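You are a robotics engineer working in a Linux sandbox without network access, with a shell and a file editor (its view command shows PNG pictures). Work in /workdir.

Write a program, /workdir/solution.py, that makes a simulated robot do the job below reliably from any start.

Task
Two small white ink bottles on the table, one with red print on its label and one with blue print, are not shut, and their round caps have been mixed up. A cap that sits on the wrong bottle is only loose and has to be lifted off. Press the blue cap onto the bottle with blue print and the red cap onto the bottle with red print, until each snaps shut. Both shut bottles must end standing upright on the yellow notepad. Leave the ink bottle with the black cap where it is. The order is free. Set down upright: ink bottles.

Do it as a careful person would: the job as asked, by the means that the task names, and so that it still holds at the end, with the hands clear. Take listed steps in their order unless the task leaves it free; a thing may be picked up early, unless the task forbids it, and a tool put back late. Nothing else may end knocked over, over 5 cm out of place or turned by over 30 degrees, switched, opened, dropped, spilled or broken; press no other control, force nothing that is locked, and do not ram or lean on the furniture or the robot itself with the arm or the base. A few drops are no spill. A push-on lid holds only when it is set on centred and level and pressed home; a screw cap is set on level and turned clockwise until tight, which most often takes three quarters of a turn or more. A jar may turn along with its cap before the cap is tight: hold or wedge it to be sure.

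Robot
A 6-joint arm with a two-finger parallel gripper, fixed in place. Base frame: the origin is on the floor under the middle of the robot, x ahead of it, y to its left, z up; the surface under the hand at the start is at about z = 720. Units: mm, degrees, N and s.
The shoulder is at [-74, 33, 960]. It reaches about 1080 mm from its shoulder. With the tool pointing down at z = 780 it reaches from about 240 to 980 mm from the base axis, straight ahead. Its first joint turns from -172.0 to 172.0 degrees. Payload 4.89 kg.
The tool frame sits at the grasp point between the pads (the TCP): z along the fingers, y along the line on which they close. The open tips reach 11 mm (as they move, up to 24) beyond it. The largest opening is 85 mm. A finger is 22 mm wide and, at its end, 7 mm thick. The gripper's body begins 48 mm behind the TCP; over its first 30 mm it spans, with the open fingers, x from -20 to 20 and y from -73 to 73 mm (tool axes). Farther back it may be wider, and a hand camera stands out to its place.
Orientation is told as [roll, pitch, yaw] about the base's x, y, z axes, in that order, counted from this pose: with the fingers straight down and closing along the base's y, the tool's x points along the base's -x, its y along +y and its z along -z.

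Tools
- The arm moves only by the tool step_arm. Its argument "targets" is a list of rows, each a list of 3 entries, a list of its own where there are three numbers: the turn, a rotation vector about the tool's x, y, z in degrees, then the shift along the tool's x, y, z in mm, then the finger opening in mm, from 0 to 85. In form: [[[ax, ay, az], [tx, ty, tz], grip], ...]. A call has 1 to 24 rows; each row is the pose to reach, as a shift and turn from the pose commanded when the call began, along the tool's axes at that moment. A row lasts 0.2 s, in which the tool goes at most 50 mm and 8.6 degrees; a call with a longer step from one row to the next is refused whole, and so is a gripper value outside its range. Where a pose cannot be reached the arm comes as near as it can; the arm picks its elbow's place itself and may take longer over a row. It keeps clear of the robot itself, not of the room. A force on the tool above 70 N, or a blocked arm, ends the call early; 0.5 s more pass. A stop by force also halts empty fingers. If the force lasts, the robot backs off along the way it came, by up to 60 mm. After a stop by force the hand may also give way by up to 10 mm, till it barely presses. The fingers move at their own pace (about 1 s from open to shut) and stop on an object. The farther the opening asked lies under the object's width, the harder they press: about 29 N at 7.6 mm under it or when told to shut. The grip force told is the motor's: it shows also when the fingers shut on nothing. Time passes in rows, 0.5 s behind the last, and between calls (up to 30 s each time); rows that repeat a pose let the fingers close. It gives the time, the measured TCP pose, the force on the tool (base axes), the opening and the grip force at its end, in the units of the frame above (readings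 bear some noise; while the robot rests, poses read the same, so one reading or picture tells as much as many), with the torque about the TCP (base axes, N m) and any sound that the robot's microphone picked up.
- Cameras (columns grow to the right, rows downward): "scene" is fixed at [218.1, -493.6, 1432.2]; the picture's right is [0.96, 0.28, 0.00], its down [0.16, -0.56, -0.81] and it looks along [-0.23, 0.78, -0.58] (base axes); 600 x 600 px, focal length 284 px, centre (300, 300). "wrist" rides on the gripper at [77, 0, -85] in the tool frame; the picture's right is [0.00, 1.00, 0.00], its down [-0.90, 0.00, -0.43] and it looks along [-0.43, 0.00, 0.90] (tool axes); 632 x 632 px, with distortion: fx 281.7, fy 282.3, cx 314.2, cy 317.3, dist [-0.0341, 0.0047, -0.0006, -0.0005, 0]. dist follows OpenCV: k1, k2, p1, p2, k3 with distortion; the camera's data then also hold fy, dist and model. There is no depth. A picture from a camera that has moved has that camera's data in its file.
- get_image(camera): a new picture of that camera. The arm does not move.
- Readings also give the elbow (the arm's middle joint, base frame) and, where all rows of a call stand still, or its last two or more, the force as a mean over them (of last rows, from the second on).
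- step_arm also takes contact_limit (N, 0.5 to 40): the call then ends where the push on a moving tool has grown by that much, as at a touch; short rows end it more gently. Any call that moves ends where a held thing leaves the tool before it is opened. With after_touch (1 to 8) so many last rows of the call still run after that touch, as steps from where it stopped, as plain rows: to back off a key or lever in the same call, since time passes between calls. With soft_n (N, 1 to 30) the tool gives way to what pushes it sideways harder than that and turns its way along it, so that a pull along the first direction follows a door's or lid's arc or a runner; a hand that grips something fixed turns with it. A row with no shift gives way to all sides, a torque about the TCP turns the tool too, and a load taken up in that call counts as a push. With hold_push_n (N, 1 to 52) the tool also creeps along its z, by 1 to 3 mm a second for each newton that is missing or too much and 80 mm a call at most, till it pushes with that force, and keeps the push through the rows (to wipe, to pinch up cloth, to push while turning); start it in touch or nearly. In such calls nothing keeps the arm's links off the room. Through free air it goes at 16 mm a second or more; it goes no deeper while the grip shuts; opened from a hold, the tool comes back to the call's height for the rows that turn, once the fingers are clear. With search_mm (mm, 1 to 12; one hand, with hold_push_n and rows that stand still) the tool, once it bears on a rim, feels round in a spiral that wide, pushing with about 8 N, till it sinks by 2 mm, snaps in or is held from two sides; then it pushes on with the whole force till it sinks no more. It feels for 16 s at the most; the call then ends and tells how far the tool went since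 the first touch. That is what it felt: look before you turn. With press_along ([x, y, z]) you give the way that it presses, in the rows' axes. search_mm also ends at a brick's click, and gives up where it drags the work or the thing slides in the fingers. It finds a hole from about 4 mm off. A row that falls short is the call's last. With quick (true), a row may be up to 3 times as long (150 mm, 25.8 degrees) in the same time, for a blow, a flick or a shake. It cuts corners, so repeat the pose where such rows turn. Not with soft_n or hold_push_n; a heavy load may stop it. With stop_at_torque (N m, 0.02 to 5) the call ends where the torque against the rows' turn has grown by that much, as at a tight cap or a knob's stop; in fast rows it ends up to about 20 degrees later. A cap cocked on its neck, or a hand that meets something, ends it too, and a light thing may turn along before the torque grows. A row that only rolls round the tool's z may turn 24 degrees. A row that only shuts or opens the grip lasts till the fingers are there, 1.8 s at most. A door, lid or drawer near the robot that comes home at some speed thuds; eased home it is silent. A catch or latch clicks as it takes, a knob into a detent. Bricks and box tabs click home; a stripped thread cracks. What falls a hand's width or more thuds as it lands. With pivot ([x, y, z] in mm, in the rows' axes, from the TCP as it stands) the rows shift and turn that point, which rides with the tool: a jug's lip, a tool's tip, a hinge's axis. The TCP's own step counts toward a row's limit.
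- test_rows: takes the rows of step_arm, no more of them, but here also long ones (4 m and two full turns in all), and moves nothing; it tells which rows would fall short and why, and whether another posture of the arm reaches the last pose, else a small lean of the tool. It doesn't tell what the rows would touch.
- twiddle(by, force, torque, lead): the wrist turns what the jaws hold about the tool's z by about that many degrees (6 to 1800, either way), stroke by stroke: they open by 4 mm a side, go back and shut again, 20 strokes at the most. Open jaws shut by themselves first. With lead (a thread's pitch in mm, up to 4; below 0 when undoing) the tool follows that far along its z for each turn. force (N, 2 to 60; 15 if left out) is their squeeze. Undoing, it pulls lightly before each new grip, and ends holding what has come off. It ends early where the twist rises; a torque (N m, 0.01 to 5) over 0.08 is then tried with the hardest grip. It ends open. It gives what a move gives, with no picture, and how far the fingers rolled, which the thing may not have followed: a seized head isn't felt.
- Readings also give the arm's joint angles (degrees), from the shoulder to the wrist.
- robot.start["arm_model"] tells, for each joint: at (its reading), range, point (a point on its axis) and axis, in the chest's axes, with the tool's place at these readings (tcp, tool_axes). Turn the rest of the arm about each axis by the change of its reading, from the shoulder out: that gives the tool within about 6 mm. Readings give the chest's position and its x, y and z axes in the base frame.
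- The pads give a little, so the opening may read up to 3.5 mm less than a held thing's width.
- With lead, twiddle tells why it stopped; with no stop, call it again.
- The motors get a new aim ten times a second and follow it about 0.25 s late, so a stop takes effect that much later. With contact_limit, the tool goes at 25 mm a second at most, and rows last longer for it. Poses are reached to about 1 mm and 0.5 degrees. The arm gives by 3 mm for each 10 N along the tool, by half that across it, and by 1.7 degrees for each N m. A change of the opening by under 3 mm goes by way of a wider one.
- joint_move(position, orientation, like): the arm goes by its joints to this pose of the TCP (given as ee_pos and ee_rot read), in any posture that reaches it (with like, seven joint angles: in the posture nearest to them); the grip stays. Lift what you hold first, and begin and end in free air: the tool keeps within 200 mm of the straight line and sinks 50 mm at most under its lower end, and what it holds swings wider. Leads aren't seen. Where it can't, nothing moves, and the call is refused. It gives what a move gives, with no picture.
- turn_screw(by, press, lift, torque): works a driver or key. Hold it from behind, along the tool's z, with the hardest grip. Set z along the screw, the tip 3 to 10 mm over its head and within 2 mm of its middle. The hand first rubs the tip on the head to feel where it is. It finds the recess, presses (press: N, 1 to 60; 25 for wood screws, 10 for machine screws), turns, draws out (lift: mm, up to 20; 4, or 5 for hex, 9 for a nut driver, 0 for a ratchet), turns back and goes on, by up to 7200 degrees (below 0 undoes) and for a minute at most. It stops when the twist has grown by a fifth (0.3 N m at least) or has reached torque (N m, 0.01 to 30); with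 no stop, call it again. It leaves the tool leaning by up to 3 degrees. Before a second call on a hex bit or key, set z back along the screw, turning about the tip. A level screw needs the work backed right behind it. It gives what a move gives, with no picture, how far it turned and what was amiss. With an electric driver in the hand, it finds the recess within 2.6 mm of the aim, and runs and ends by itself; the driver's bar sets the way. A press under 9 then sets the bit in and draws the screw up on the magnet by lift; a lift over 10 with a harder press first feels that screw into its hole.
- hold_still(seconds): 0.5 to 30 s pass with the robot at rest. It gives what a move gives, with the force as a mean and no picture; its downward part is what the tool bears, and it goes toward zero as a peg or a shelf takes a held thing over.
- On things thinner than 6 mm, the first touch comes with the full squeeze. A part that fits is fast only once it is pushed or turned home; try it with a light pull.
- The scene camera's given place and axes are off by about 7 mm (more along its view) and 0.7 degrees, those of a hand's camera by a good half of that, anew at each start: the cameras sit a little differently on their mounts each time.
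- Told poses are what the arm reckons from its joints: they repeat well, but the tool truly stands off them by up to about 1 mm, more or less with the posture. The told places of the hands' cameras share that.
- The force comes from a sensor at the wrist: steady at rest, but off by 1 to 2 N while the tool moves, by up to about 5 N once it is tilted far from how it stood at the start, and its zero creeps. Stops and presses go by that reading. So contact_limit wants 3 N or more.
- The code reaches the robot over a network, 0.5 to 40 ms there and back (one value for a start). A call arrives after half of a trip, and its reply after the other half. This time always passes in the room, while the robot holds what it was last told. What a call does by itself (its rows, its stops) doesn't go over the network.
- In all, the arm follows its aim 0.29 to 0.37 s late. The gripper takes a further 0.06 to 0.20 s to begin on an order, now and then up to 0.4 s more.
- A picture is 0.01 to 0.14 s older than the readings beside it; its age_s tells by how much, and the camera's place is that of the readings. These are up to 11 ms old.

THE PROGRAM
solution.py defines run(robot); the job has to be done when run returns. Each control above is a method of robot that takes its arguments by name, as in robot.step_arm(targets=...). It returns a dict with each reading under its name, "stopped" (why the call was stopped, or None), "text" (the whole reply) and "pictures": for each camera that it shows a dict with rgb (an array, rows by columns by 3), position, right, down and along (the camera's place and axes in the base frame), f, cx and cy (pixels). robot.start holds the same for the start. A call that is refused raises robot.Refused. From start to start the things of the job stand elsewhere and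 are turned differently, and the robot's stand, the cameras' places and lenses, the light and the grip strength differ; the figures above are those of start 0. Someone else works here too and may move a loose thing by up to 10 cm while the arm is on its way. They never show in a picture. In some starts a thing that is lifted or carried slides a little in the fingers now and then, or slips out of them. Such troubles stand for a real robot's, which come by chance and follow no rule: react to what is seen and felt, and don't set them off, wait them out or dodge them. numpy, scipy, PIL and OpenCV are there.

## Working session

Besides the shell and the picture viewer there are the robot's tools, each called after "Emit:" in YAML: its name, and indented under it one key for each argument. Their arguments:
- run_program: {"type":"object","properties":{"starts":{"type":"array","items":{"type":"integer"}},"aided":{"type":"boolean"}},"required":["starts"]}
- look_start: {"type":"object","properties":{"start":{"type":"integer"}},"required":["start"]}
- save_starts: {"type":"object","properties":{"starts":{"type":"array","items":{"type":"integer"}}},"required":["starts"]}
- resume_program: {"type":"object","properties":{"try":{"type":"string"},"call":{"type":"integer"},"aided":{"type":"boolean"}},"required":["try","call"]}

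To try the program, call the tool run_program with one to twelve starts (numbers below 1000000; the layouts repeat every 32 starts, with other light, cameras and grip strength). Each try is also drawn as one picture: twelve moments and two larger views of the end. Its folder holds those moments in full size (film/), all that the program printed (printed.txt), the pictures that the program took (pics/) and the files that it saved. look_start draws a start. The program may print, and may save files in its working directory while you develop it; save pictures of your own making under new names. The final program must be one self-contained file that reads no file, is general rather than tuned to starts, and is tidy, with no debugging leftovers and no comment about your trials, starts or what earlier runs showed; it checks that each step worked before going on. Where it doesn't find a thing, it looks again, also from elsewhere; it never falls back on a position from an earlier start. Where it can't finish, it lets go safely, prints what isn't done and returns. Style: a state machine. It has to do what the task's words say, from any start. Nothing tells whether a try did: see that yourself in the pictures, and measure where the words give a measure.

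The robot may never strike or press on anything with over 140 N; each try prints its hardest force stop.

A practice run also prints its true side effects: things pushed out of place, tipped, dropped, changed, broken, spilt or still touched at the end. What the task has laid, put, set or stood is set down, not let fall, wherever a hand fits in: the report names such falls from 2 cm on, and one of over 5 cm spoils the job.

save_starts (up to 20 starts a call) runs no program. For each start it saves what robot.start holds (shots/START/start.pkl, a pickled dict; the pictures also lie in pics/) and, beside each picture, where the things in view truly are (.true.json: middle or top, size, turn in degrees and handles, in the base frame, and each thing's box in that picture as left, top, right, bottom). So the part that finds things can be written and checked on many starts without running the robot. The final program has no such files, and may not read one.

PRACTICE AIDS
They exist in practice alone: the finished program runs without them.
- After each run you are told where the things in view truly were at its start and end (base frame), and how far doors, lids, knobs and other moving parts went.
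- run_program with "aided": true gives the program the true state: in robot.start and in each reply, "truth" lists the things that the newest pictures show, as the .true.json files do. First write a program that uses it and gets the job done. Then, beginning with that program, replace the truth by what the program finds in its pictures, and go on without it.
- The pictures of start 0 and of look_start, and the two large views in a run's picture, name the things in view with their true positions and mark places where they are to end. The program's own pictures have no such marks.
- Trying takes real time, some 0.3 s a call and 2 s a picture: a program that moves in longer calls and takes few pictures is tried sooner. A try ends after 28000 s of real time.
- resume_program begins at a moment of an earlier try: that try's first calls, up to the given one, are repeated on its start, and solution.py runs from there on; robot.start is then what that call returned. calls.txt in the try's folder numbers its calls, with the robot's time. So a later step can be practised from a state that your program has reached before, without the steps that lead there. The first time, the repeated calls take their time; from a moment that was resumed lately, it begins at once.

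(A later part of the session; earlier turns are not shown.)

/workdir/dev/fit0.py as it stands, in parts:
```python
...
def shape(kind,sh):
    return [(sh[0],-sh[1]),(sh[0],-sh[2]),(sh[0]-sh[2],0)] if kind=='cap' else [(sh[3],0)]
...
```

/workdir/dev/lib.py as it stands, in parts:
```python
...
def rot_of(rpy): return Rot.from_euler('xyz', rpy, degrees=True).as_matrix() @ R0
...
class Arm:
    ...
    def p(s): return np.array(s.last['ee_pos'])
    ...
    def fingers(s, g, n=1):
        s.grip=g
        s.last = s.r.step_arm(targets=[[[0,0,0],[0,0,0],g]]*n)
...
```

View /tmp/a.png

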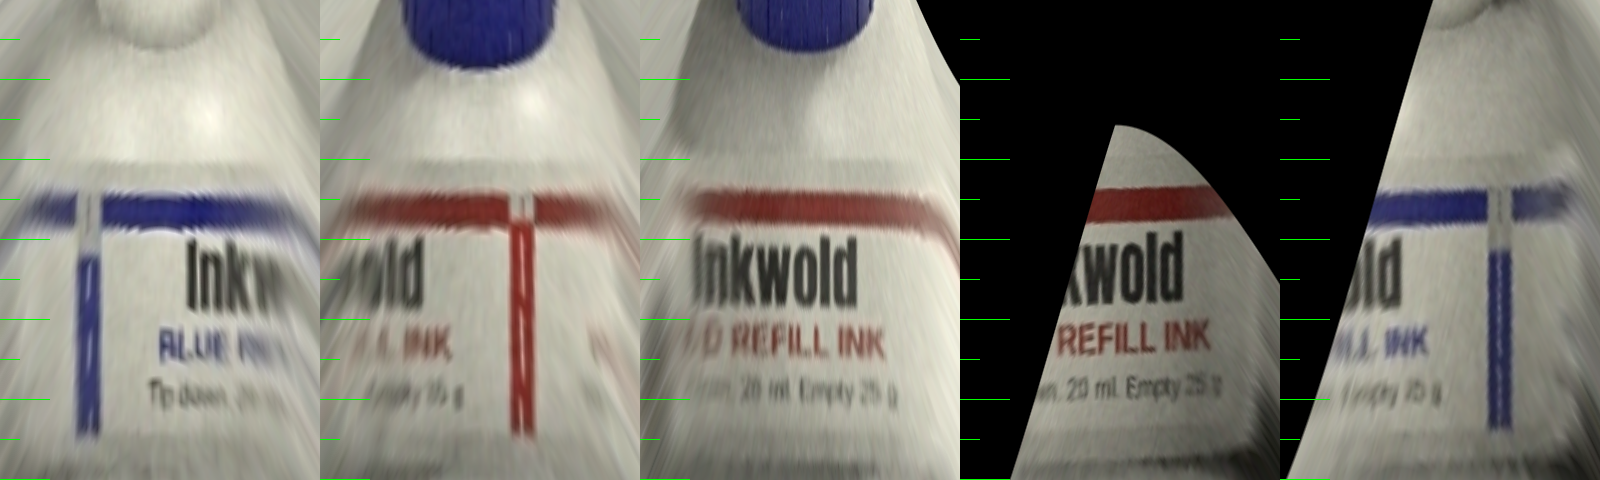

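```bash
cd /workdir; cat > dev/p1_vision.py <<'E'
"""Shut the red and the blue ink bottle with their own caps and stand both on the notepad.

Lengths are in mm, angles in degrees and forces in N, all in the robot's base frame.
"""
import heapq
import itertools
from collections import Counter, namedtuple
from dataclasses import dataclass

import cv2
import numpy as np
from scipy import ndimage
from scipy.optimize import least_squares
from scipy.spatial.transform import Rotation

# ---------------------------------------------------------------- the things of the job

COLOURS = ("blue", "red")
TABLE_Z = 720.0
PAD_THICKNESS = 8.0
PAD_PAGE = (148.0, 192.0)       # the yellow page, without its binding
CAP_RADIUS = 16.0
CAP_HEIGHT = 13.4
BOTTLE_RADIUS = 22.0
RIM_HEIGHT = 56.0               # of an open bottle
CAPPED_HEIGHT = 58.5
BAND_HEIGHT = 34.0              # of the coloured band round the label

# Round shapes, as rings (radius, height over the middle of the top face).
CAP_RINGS = ((CAP_RADIUS, -CAP_HEIGHT), (CAP_RADIUS, -1.2), (CAP_RADIUS - 1.2, 0.0))
MOUTH_RINGS = ((10.0, 0.0),)

UP = np.array([0.0, 0.0, 1.0])
FINGER_HALF_WIDTH = 11.0


def tip_length(opening):
    """How far the fingertips reach beyond the TCP at this opening."""
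    return float(np.interp(opening, (0, 32, 44, 60, 85), (24.0, 23.5, 21.9, 18.9, 10.7)))


def heading(angle):
    """The level unit vector(s) at this angle from the base's x."""
    angle = np.radians(angle)
    return np.stack([np.cos(angle), np.sin(angle), np.zeros_like(angle)], -1)


def bearing(vector):
    return float(np.degrees(np.arctan2(vector[1], vector[0])))


def gap(a, b):
    """The level distance between two points."""
    return float(np.hypot(a[0] - b[0], a[1] - b[1]))


def at_height(point, z):
    return np.array([point[0], point[1], z])


def turn(vector):
    return Rotation.from_rotvec(vector, degrees=True).as_matrix()


@dataclass
class Thing:
    """A loose cap, a capped bottle or an open bottle."""
    top: np.ndarray             # middle of the cap's top face, or of the open mouth
    cap: str = None             # the cap's colour; None for an open bottle
    is_bottle: bool = False
    label: str = None           # the colour of a bottle's print, once it has been read

    @property
    def rings(self):
        return CAP_RINGS if self.cap else MOUTH_RINGS

    @property
    def height(self):
        if not self.is_bottle:
            return CAP_HEIGHT
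        return CAPPED_HEIGHT if self.cap else RIM_HEIGHT


@dataclass
class Pad:
    middle: np.ndarray
    axes: np.ndarray            # rows: the level directions of its two sides
    half_size: np.ndarray

    def margin(self, point):
        """How far a point lies inside the page's edge (below 0: outside)."""
        local = (np.asarray(point)[..., :2] - self.middle[:2]) @ self.axes.T
        return np.min(self.half_size - np.abs(local), axis=-1)


# ---------------------------------------------------------------- pictures

class View:
    """A picture with the geometry that links it to the room.

    `mount` is the camera's true place against its told one (shift, then rotation vector, in the
    camera's axes). It is shared between views, so that calibrating it improves them all.
    `hand` is (position, axes, opening, holding) for a camera that looks past the fingers.
    """

    def __init__(self, picture, mount, hand=None):
        self.rgb = self._balanced(picture["rgb"])
        self.mount, self.hand = mount, hand
        left, _, right = np.linalg.svd(
            np.column_stack([picture["right"], picture["down"], picture["along"]]))
        self.told_axes, self.told_eye = left @ right, np.array(picture["position"], float)
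        self.focal = np.array([picture["f"], picture.get("fy", picture["f"])])
        self.centre = np.array([picture["cx"], picture["cy"]])
        self.distortion = np.array(picture.get("dist", np.zeros(5)), float)

    @staticmethod
    def _balanced(rgb):
        """Scale the colours so that the white table reads about (1, 1, 1)."""
        rgb = rgb.astype(np.float32)
        pixels = cv2.blur(rgb, (5, 5))[::4, ::4].reshape(-1, 3)
        pixels = pixels[pixels.min(1) > 0.68 * pixels.max(1)]
        light = pixels.sum(1)
        white = np.median(pixels[light >= np.percentile(light, 70)], axis=0)
        return rgb / np.maximum(white, 1.0)

    @property
    def eye(self):
        return self.told_eye + self.told_axes @ self.mount[:3]

    def _in_camera(self, points, mount):
        return ((points - self.told_eye) @ self.told_axes - mount[:3]) @ turn(mount[3:])

    def project(self, points, mount=None):
        local = self._in_camera(points, self.mount if mount is None else mount)
        depth = np.maximum(local[..., 2], 1.0)
        x, y = np.clip(local[..., 0] / depth, -2, 2), np.clip(local[..., 1] / depth, -2, 2)
        k1, k2, p1, p2, k3 = self.distortion
        r2 = x * x + y * y
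        radial = 1 + r2 * (k1 + r2 * (k2 + r2 * k3))
        return self.centre + self.focal * np.stack(
            [x * radial + 2 * p1 * x * y + p2 * (r2 + 2 * x * x),
             y * radial + 2 * p2 * x * y + p1 * (r2 + 2 * y * y)], -1)

    def unproject(self, pixel, z):
        """The point at height z that shows at this pixel, or None above the horizon."""
        plain = ((np.asarray(pixel, float) - self.centre) / self.focal).reshape(1, 1, 2)
        x, y = cv2.undistortPoints(plain, np.eye(3), self.distortion)[0, 0]
        ray = self.told_axes @ turn(self.mount[3:]) @ np.array([x, y, 1.0])
        return self.eye + ray * (z - self.eye[2]) / ray[2] if ray[2] < -0.05 else None

    def sees(self, points):
        """Which points lie inside the picture and aren't hidden by the hand."""
        pixels = self.project(points)
        size = np.array(self.rgb.shape[1::-1])
        seen = np.all((pixels > 3) & (pixels < size - 4), axis=-1)
        if self.hand is None:
            return seen
        position, axes, opening, holding = self.hand
        eye, ray = (self.eye - position) @ axes, (points - self.eye) @ axes
        share = (eye[0] - FINGER_HALF_WIDTH) / np.maximum(-ray[..., 0], 1e-6)
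        y, z = eye[1] + share * ray[..., 1], eye[2] + share * ray[..., 2]
        past_tips = z > tip_length(opening) + (14 if holding else 5)
        between_fingers = (np.abs(y) < 0.42 * opening) & (z > -36) & (not holding)
        return seen & (past_tips | between_fingers)

    def colours_at(self, pixels, image=None):
        pixels = pixels.astype(np.float32)
        return cv2.remap(self.rgb if image is None else image, pixels[..., 0], pixels[..., 1],
                         cv2.INTER_LINEAR, borderMode=cv2.BORDER_REPLICATE)

    def plan(self, z, middle, reach, cell):
        """The level plane at z as seen from straight above: points, colours, visibility."""
        steps = np.arange(-reach, reach + cell, cell)
        x, y = np.meshgrid(middle[0] + steps, middle[1] + steps)
        points = np.stack([x, y, np.full_like(x, z)], -1)
        return points, self.colours_at(self.project(points)), self.sees(points)


def tint(rgb, colour):
    """How strongly each pixel shows this colour: about 0 for grey, up to 1 for a pure one."""
    red, green, blue = rgb[..., 0], rgb[..., 1], rgb[..., 2]
    if colour == "red":
        return (red - np.maximum(green, blue)) / (red + 0.08)
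    if colour == "blue":
        return (blue - np.maximum(red, green)) / (blue + 0.08)
    if colour == "yellow":
        return (green - blue - np.maximum(red - 1.12 * green, 0) * 2) / (green + 0.08)
    return 0.85 - rgb.max(-1) / 0.9


# ---------------------------------------------------------------- fitting round things

NORMALS = heading(np.arange(0, 360, 6.0))[:, :2]
RING = heading(np.arange(0, 360, 2.0))


class Outline:
    """The edge of a dark round shape, traced to a fraction of a pixel near where it is expected."""

    def __init__(self, view, rings, top, search, axes=np.eye(3)):
        self.view = view
        surface = np.vstack([RING * radius + UP * height for radius, height in rings])
        pixels = view.project(top + surface @ axes.T)
        extreme = np.argmax(pixels @ NORMALS.T, axis=0)
        self.surface = surface[extreme]
        steps = np.arange(-search - 2, search + 2.01, 0.25)
        lines = pixels[extreme, None] + steps[:, None] * NORMALS[:, None]
        sideways = NORMALS[:, None, ::-1] * [-1, 1]
        light = sum(view.colours_at(lines + k * sideways).mean(-1) for k in (-1, 0, 1)) / 3
        slope = 4 * ndimage.gaussian_filter1d(light, 2.5, axis=1, order=1)
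        rows, peak = np.arange(len(NORMALS)), np.argmax(slope[:, 8:-8], axis=1) + 8
        before, best, after = (slope[rows, peak + k] for k in (-1, 0, 1))
        shift = 0.5 * (before - after) / np.minimum(before - 2 * best + after, -1e-9)
        found = steps[peak] + 0.25 * np.clip(shift, -1, 1)
        self.edge = pixels[extreme] + found[:, None] * NORMALS
        self.weight = np.clip((best - 0.02) / 0.08, 0, 1) * (best >= np.maximum(before, after))

    def distances(self, top, axes=np.eye(3), mount=None):
        """From the traced edge out to the outline of the shape placed like this, in pixels."""
        pixels = self.view.project(top + self.surface @ axes.T, mount)
        return np.sum((pixels - self.edge) * NORMALS, axis=1)

    def errors(self, top, axes=np.eye(3), mount=None):
        return self.weight * self.distances(top, axes, mount)

    def support(self, top, axes=np.eye(3)):
        """The share of the outline along which the picture has a matching edge."""
        return float(np.mean((self.weight > 0.15) & (np.abs(self.distances(top, axes)) < 0.9)))


def solve(errors, guess):
    return least_squares(errors, guess, loss="soft_l1", f_scale=0.3, diff_step=None,
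                         max_nfev=25).x


def fit_round(views, rings, guess, height_play, searches=(4.0, 2.0, 1.5)):
    """Fit an upright round shape to pictures of it: (middle of its top, its outlines)."""
    top = np.array(guess, float)
    for search in searches:
        outlines = [Outline(view, rings, top, search) for view in views]
        top = solve(lambda p: np.concatenate(
            [outline.errors(p) for outline in outlines] + [[(p[2] - guess[2]) / height_play]]), top)
    return top, outlines


# ---------------------------------------------------------------- finding things

def read_label(view, foot):
    """The colour of the band round a bottle that stands here, or None where it doesn't show."""
    toward = heading(bearing(view.eye - foot) + np.linspace(-60, 60, 25))
    heights = BAND_HEIGHT + np.linspace(-7, 7, 15)
    points = foot + BOTTLE_RADIUS * toward[:, None] + heights[:, None] * UP
    sight = view.eye - points[:, 7]
    facing = np.sum(sight * toward, axis=1) > 0.12 * np.linalg.norm(sight, axis=1)
    usable = facing & view.sees(points).all(axis=1)
    if usable.sum() < 8:
        return None
    rgb = view.colours_at(view.project(points[usable]))
    red_over_blue = (rgb[..., 0] - rgb[..., 2]) / (rgb.mean(-1) + 0.1)
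    red, blue = np.median(red_over_blue.max(1)), np.median(-red_over_blue.min(1))
    if max(red, blue) < 0.16 or abs(red - blue) < 0.14:
        return None
    return "red" if red > blue else "blue"


def in_plain_view(view, top, radius):
    drop = view.eye[2] - top[2]
    return (gap(view.eye, top) < 1.5 * drop and np.linalg.norm(view.eye - top) < 620
            and view.sees(top + radius * RING[::15]).all())


def find_caps(view, colour):
    """Caps of this colour, lying loose or on a bottle; their size tells which."""
    mask = (tint(cv2.GaussianBlur(view.rgb, (0, 0), 1.0), colour) > 0.4).astype(np.uint8)
    mask = cv2.morphologyEx(mask, cv2.MORPH_CLOSE, np.ones((3, 3), np.uint8))
    depth = cv2.distanceTransform(ndimage.binary_fill_holes(mask).astype(np.uint8), cv2.DIST_L2, 5)
    blobs, count = ndimage.label(depth > 3)
    found = []
    for blob in range(1, count + 1):
        thickness = depth * (blobs == blob)
        row, column = ndimage.center_of_mass(thickness > 0.7 * thickness.max())
        fits = []
        for is_bottle, height in ((False, CAP_HEIGHT), (True, CAPPED_HEIGHT)):
            middle = view.unproject((column, row), TABLE_Z + height - CAP_HEIGHT / 2)
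            if middle is None or not in_plain_view(view, middle, CAP_RADIUS):
                continue
            distance = np.linalg.norm(middle - view.eye)
            radius = CAP_RADIUS * view.focal[0] / distance
            if not 0.6 * radius < thickness.max() < 1.7 * radius:
                continue
            top, (outline,) = fit_round([view], CAP_RINGS, middle + UP * CAP_HEIGHT / 2, 30.0,
                                        (max(3.0, 0.25 * radius), 2.0, 1.5))
            off_level = abs(top[2] - TABLE_Z - height - PAD_THICKNESS / 2)
            if outline.support(top) > 0.75 and off_level < 10 + 0.03 * distance:
                level = TABLE_Z + height + np.clip(top[2] - TABLE_Z - height, 0, PAD_THICKNESS) * (
                    distance < 250)
                top = view.eye + (top - view.eye) * (level - view.eye[2]) / (top[2] - view.eye[2])
                fits.append((off_level, Thing(top, colour, is_bottle)))
        if fits:
            found.append(min(fits, key=lambda fit: fit[0])[1])
    return found


def find_mouths(view):
    """Open bottles, by the dark round mouth in its white rim."""
    level, radius = TABLE_Z + RIM_HEIGHT, MOUTH_RINGS[0][0]
    reach = min(480.0, 1.5 * (view.eye[2] - level))
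    points, rgb, seen = view.plan(level, view.eye, reach, 1.25)
    light = cv2.GaussianBlur(np.log(rgb.mean(-1) + 0.15), (0, 0), 1.0)
    slope_y, slope_x = np.gradient(light)
    score = np.zeros_like(light)
    for dx, dy in NORMALS[::3]:
        outward = np.clip((slope_x * dx + slope_y * dy) / 0.05, -1, 1)
        score += ndimage.shift(outward, np.round(np.array([-dy, -dx]) * radius / 1.25), order=0)
    score *= seen / len(NORMALS[::3])
    found = []
    for row, column in np.argwhere((score > 0.6) & (score == ndimage.maximum_filter(score, 15))):
        guess = points[row, column]
        if not in_plain_view(view, guess, radius + 3) or any(gap(guess, f.top) < 20 for f in found):
            continue
        top, (outline,) = fit_round([view], MOUTH_RINGS, guess, 1.0, (3.0, 1.5))
        rim = view.colours_at(view.project(top + (radius + 2) * RING[None, ::5]))[0]
        inside = view.colours_at(view.project(top + 0.5 * radius * RING[None, ::5]))[0]
        plain = max(np.median(tint(part, colour)) for part in (rim, inside) for colour in COLOURS)
        if (outline.support(top) > 0.6 and plain < 0.3 and np.percentile(rim.mean(1), 15) > 0.3
                and inside.mean() < 0.75 * rim.mean()):
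            found.append(Thing(top, None, True))
    return found


def find_things(view, but=None):
    """All caps and bottles in plain view, but for the cap of the given colour."""
    things = [cap for colour in COLOURS if colour != but for cap in find_caps(view, colour)]
    things += find_mouths(view)
    for thing in things:
        if thing.is_bottle:
            thing.label = read_label(view, thing.top - UP * thing.height)
    return things + [cap for cap in find_caps(view, "black")
                     if cap.is_bottle and all(gap(cap.top, other.top) > 35 for other in things)]


def find_pad(view, middle, reach):
    """The yellow page as (Pad, whether all of it shows), or None."""
    cell = 2.0
    points, rgb, seen = view.plan(TABLE_Z + PAD_THICKNESS, middle, reach, cell)
    rgb = cv2.GaussianBlur(rgb, (0, 0), 1.0)
    mask = ((tint(rgb, "yellow") > 0.32) & (rgb[..., 1] > 0.3) & seen).astype(np.uint8)
    mask = cv2.morphologyEx(mask, cv2.MORPH_CLOSE, np.ones((5, 5), np.uint8))
    disc = cv2.getStructuringElement(cv2.MORPH_ELLIPSE, (23, 23))
    cores, count = ndimage.label(cv2.morphologyEx(mask, cv2.MORPH_OPEN, disc))
    pads = []
    for core in range(1, count + 1):
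        page = (mask > 0) & (cv2.dilate((cores == core).astype(np.uint8), disc) > 0)
        centre, size, angle = cv2.minAreaRect(points[page][:, :2].astype(np.float32))
        area = page.sum() * cell ** 2 / np.prod(PAD_PAGE)
        if 0.15 < area < 1.5 and max(size) < 1.45 * PAD_PAGE[1]:
            whole = np.all(np.abs(np.sort(size) - PAD_PAGE) < 12) and area > 0.65
            pad = Pad(at_height(centre, TABLE_Z + PAD_THICKNESS),
                      heading(np.array([angle, angle + 90.0]))[:, :2], np.array(size) / 2)
            pads.append((bool(whole), area, pad))
    if not pads:
        return None
    whole, _, pad = max(pads, key=lambda entry: entry[:2])
    return pad, whole
E
cat > dev/t_detect.py <<'E'
import sys,pickle,json,time,os; sys.path.insert(0,'/workdir/dev')
from p1_vision import *
from lib import rot_of
np.set_printoptions(precision=1,suppress=True)
def show(tag,pic,l,op=None):
    t=time.time()
    v=View(pic,np.zeros(6),(np.array(l['ee_pos']),rot_of(l['ee_rot']),l['grip_width'],False))
    T=find_things(v); P=find_pad(v,v.eye,650)
    print(tag,'%.1fs'%(time.time()-t),[(x.cap,x.is_bottle,x.label,x.top) for x in T],P and (P[0].middle,P[0].half_size*2,P[1]))
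for s in range(16):
    d=pickle.load(open(f'shots/{s}/start.pkl','rb')); show(s,d['pictures']['wrist'],d)
    v=View(d['pictures']['scene'],np.zeros(6)); P=find_pad(v,np.zeros(3),1200); print('      scene',P and (P[0].middle,P[0].half_size*2,P[1]))
for t,r,l in pickle.load(open('runs/002_start0/log.pkl','rb')): show(t,r['pictures']['wrist'],l)
E
python3 dev/t_detect.py | sed 's/array//g'
```

```text
0 0.6s [('blue', True, 'red', ([198.1, 479.1, 778.5])), (None, True, None, ([137.2, 562.9, 774.8]))] (([150.5, 779.5, 728. ]), ([114., 145.]), False)
      scene (([185.3, 778.7, 728. ]), ([180.8, 144.3]), True)
1 0.5s [('blue', True, 'red', ([244.9, 537.6, 778.5])), (None, True, None, ([ 72.8, 592.6, 775.7]))] (([ 29. , 863.8, 728. ]), ([116.,  52.]), False)
      scene (([113.5, 863.9, 728. ]), ([188.4, 144.6]), True)
2 0.4s [('blue', True, 'red', ([594.2, 316. , 778.5])), ('black', True, None, ([750.5, 173.8, 778.5]))] None
      scene (([824.3, 510.6, 728. ]), ([146.4, 179.9]), False)
3 0.4s [] None
      scene (([ 74.9, 800.3, 728. ]), ([136.2, 175.3]), False)
4 0.6s [('blue', True, None, ([202.3, 470.5, 778.5])), ('red', False, None, ([301.1, 668.9, 733.4])), (None, True, None, ([ 53. , 472.1, 757.5])), ('black', True, None, ([410.2, 481.4, 778.5]))] (([101.2, 797.3, 728. ]), ([191.4, 143.1]), False)
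      scene (([105.6, 779.2, 728. ]), ([198.6, 134.2]), False)
5 0.4s [] None
      scene (([317.5, 897.2, 728. ]), ([170. , 136.2]), False)
6 0.4s [] None
      scene (([373.7, 867.2, 728. ]), ([140.6, 188.3]), True)
7 0.5s [('black', True, None, ([460.6, 551.4, 778.5]))] None
      scene (([274. , 834.9, 728. ]), ([191.4, 141.5]), True)
8 0.6s [('blue', True, 'red', ([303.3, 671.3, 778.5])), ('red', False, None, ([403.2, 769.1, 733.4])), (None, True, 'blue', ([221.9, 670.9, 775.7]))] None
      scene (([209.5, 876.5, 728. ]), ([189.4, 145.4]), True)
9 0.5s [(None, True, 'blue', ([110. , 792.8, 775.8]))] None
      scene (([ 367.6, 1009.2,  728. ]), ([139.9, 184.5]), True)
10 0.5s [('black', True, None, ([411.5, 489.8, 778.5]))] None
      scene (([ 79.1, 777.1, 728. ]), ([142. , 187.6]), True)
11 0.6s [('blue', True, None, ([548.1, 191.2, 778.5])), ('red', False, None, ([721.6, 221.6, 733.4])), (None, True, 'blue', ([455.7, 492.8, 776.1]))] (([776.2, 360.6, 728. ]), ([129.8, 114. ]), False)
      scene (([776.4, 404.6, 728. ]), ([148.7, 192.3]), True)
12 0.6s [('blue', True, None, ([511.2, 230.4, 778.5])), ('red', False, None, ([685.4, 261.5, 733.4])), ('black', True, None, ([668.7,  87.4, 778.5]))] (([619.7, 565. , 728. ]), ([150.7, 189.7]), True)
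      scene (([627.4, 560.9, 728. ]), ([142.3, 192.3]), True)
13 0.5s [('blue', True, 'red', ([250.3, 562.1, 778.5])), (None, True, None, ([162.3, 607.9, 771.9]))] (([113.4, 793.5, 728. ]), ([189.8, 142.6]), True)
      scene (([114.3, 799.4, 728. ]), ([187.5, 142.7]), True)
14 0.6s [('blue', True, None, ([295.7, 506.3, 778.5])), (None, True, None, ([458.4, 511. , 776. ])), (None, True, None, ([168. , 552.9, 774.7])), ('black', True, None, ([504.3, 517. , 778.5]))] (([325.9, 818.7, 728. ]), ([126.,  76.]), False)
      scene (([379.6, 789.4, 728. ]), ([138.9, 199.3]), True)
15 0.6s [] None
      scene (([839. , 422.8, 728. ]), ([203.6, 149.3]), True)
B150 0.4s [('blue', True, None, ([201.4, 482.4, 778.5])), (None, True, None, ([140.5, 567.5, 770.8]))] (([192.8, 788.7, 728. ]), ([186.9, 145.8]), True)
B80 0.3s [('blue', True, 'red', ([200.5, 482.4, 778.5])), (None, True, None, ([140.1, 567.2, 771.6]))] (([186.5, 755. , 728. ]), ([163.7,  87.8]), False)
B40 0.3s [('blue', True, 'red', ([199.2, 482.4, 778.5])), (None, True, 'blue', ([139.7, 566.4, 772.3]))] None
B40b 0.3s [('blue', True, 'red', ([200. , 486.6, 778.5])), (None, True, 'blue', ([136.6, 568.3, 771.1]))] (([185., 744., 728.]), ([103.2, 108.4]), False)
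B40c 0.2s [(None, True, None, ([135.1, 566. , 771.2]))] None
B40t 0.2s [(None, True, 'blue', ([140. , 567. , 773.5]))] (([192.3, 782. , 728. ]), ([186.4, 149.4]), True)
C80 0.3s [('blue', True, 'red', ([202.3, 479.4, 778.5]))] None
C40 0.2s [('blue', True, 'red', ([202. , 478.5, 778.5]))] None
C40t 0.2s [('blue', True, 'red', ([201.8, 478.3, 778.5]))] (([224.5, 782.9, 728. ]), ([125.5, 151.9]), False)
D100 0.4s [('red', False, None, ([302.7, 669.7, 733.4]))] (([171.6, 757.1, 728. ]), ([123.8,  92.3]), False)
D40 0.2s [('red', False, None, ([302.1, 668.6, 733.4]))] None
g85 0.2s [('black', True, None, ([408.3, 491.7, 778.5]))] None
g60 0.3s [('black', True, None, ([408.3, 491.9, 778.5]))] None
g44 0.2s [('black', True, None, ([408.2, 491.7, 778.5]))] None
g32 0.3s [('black', True, None, ([408.4, 491.6, 778.5]))] None
g0 0.2s [('black', True, None, ([408.5, 491.6, 778.5]))] None
```

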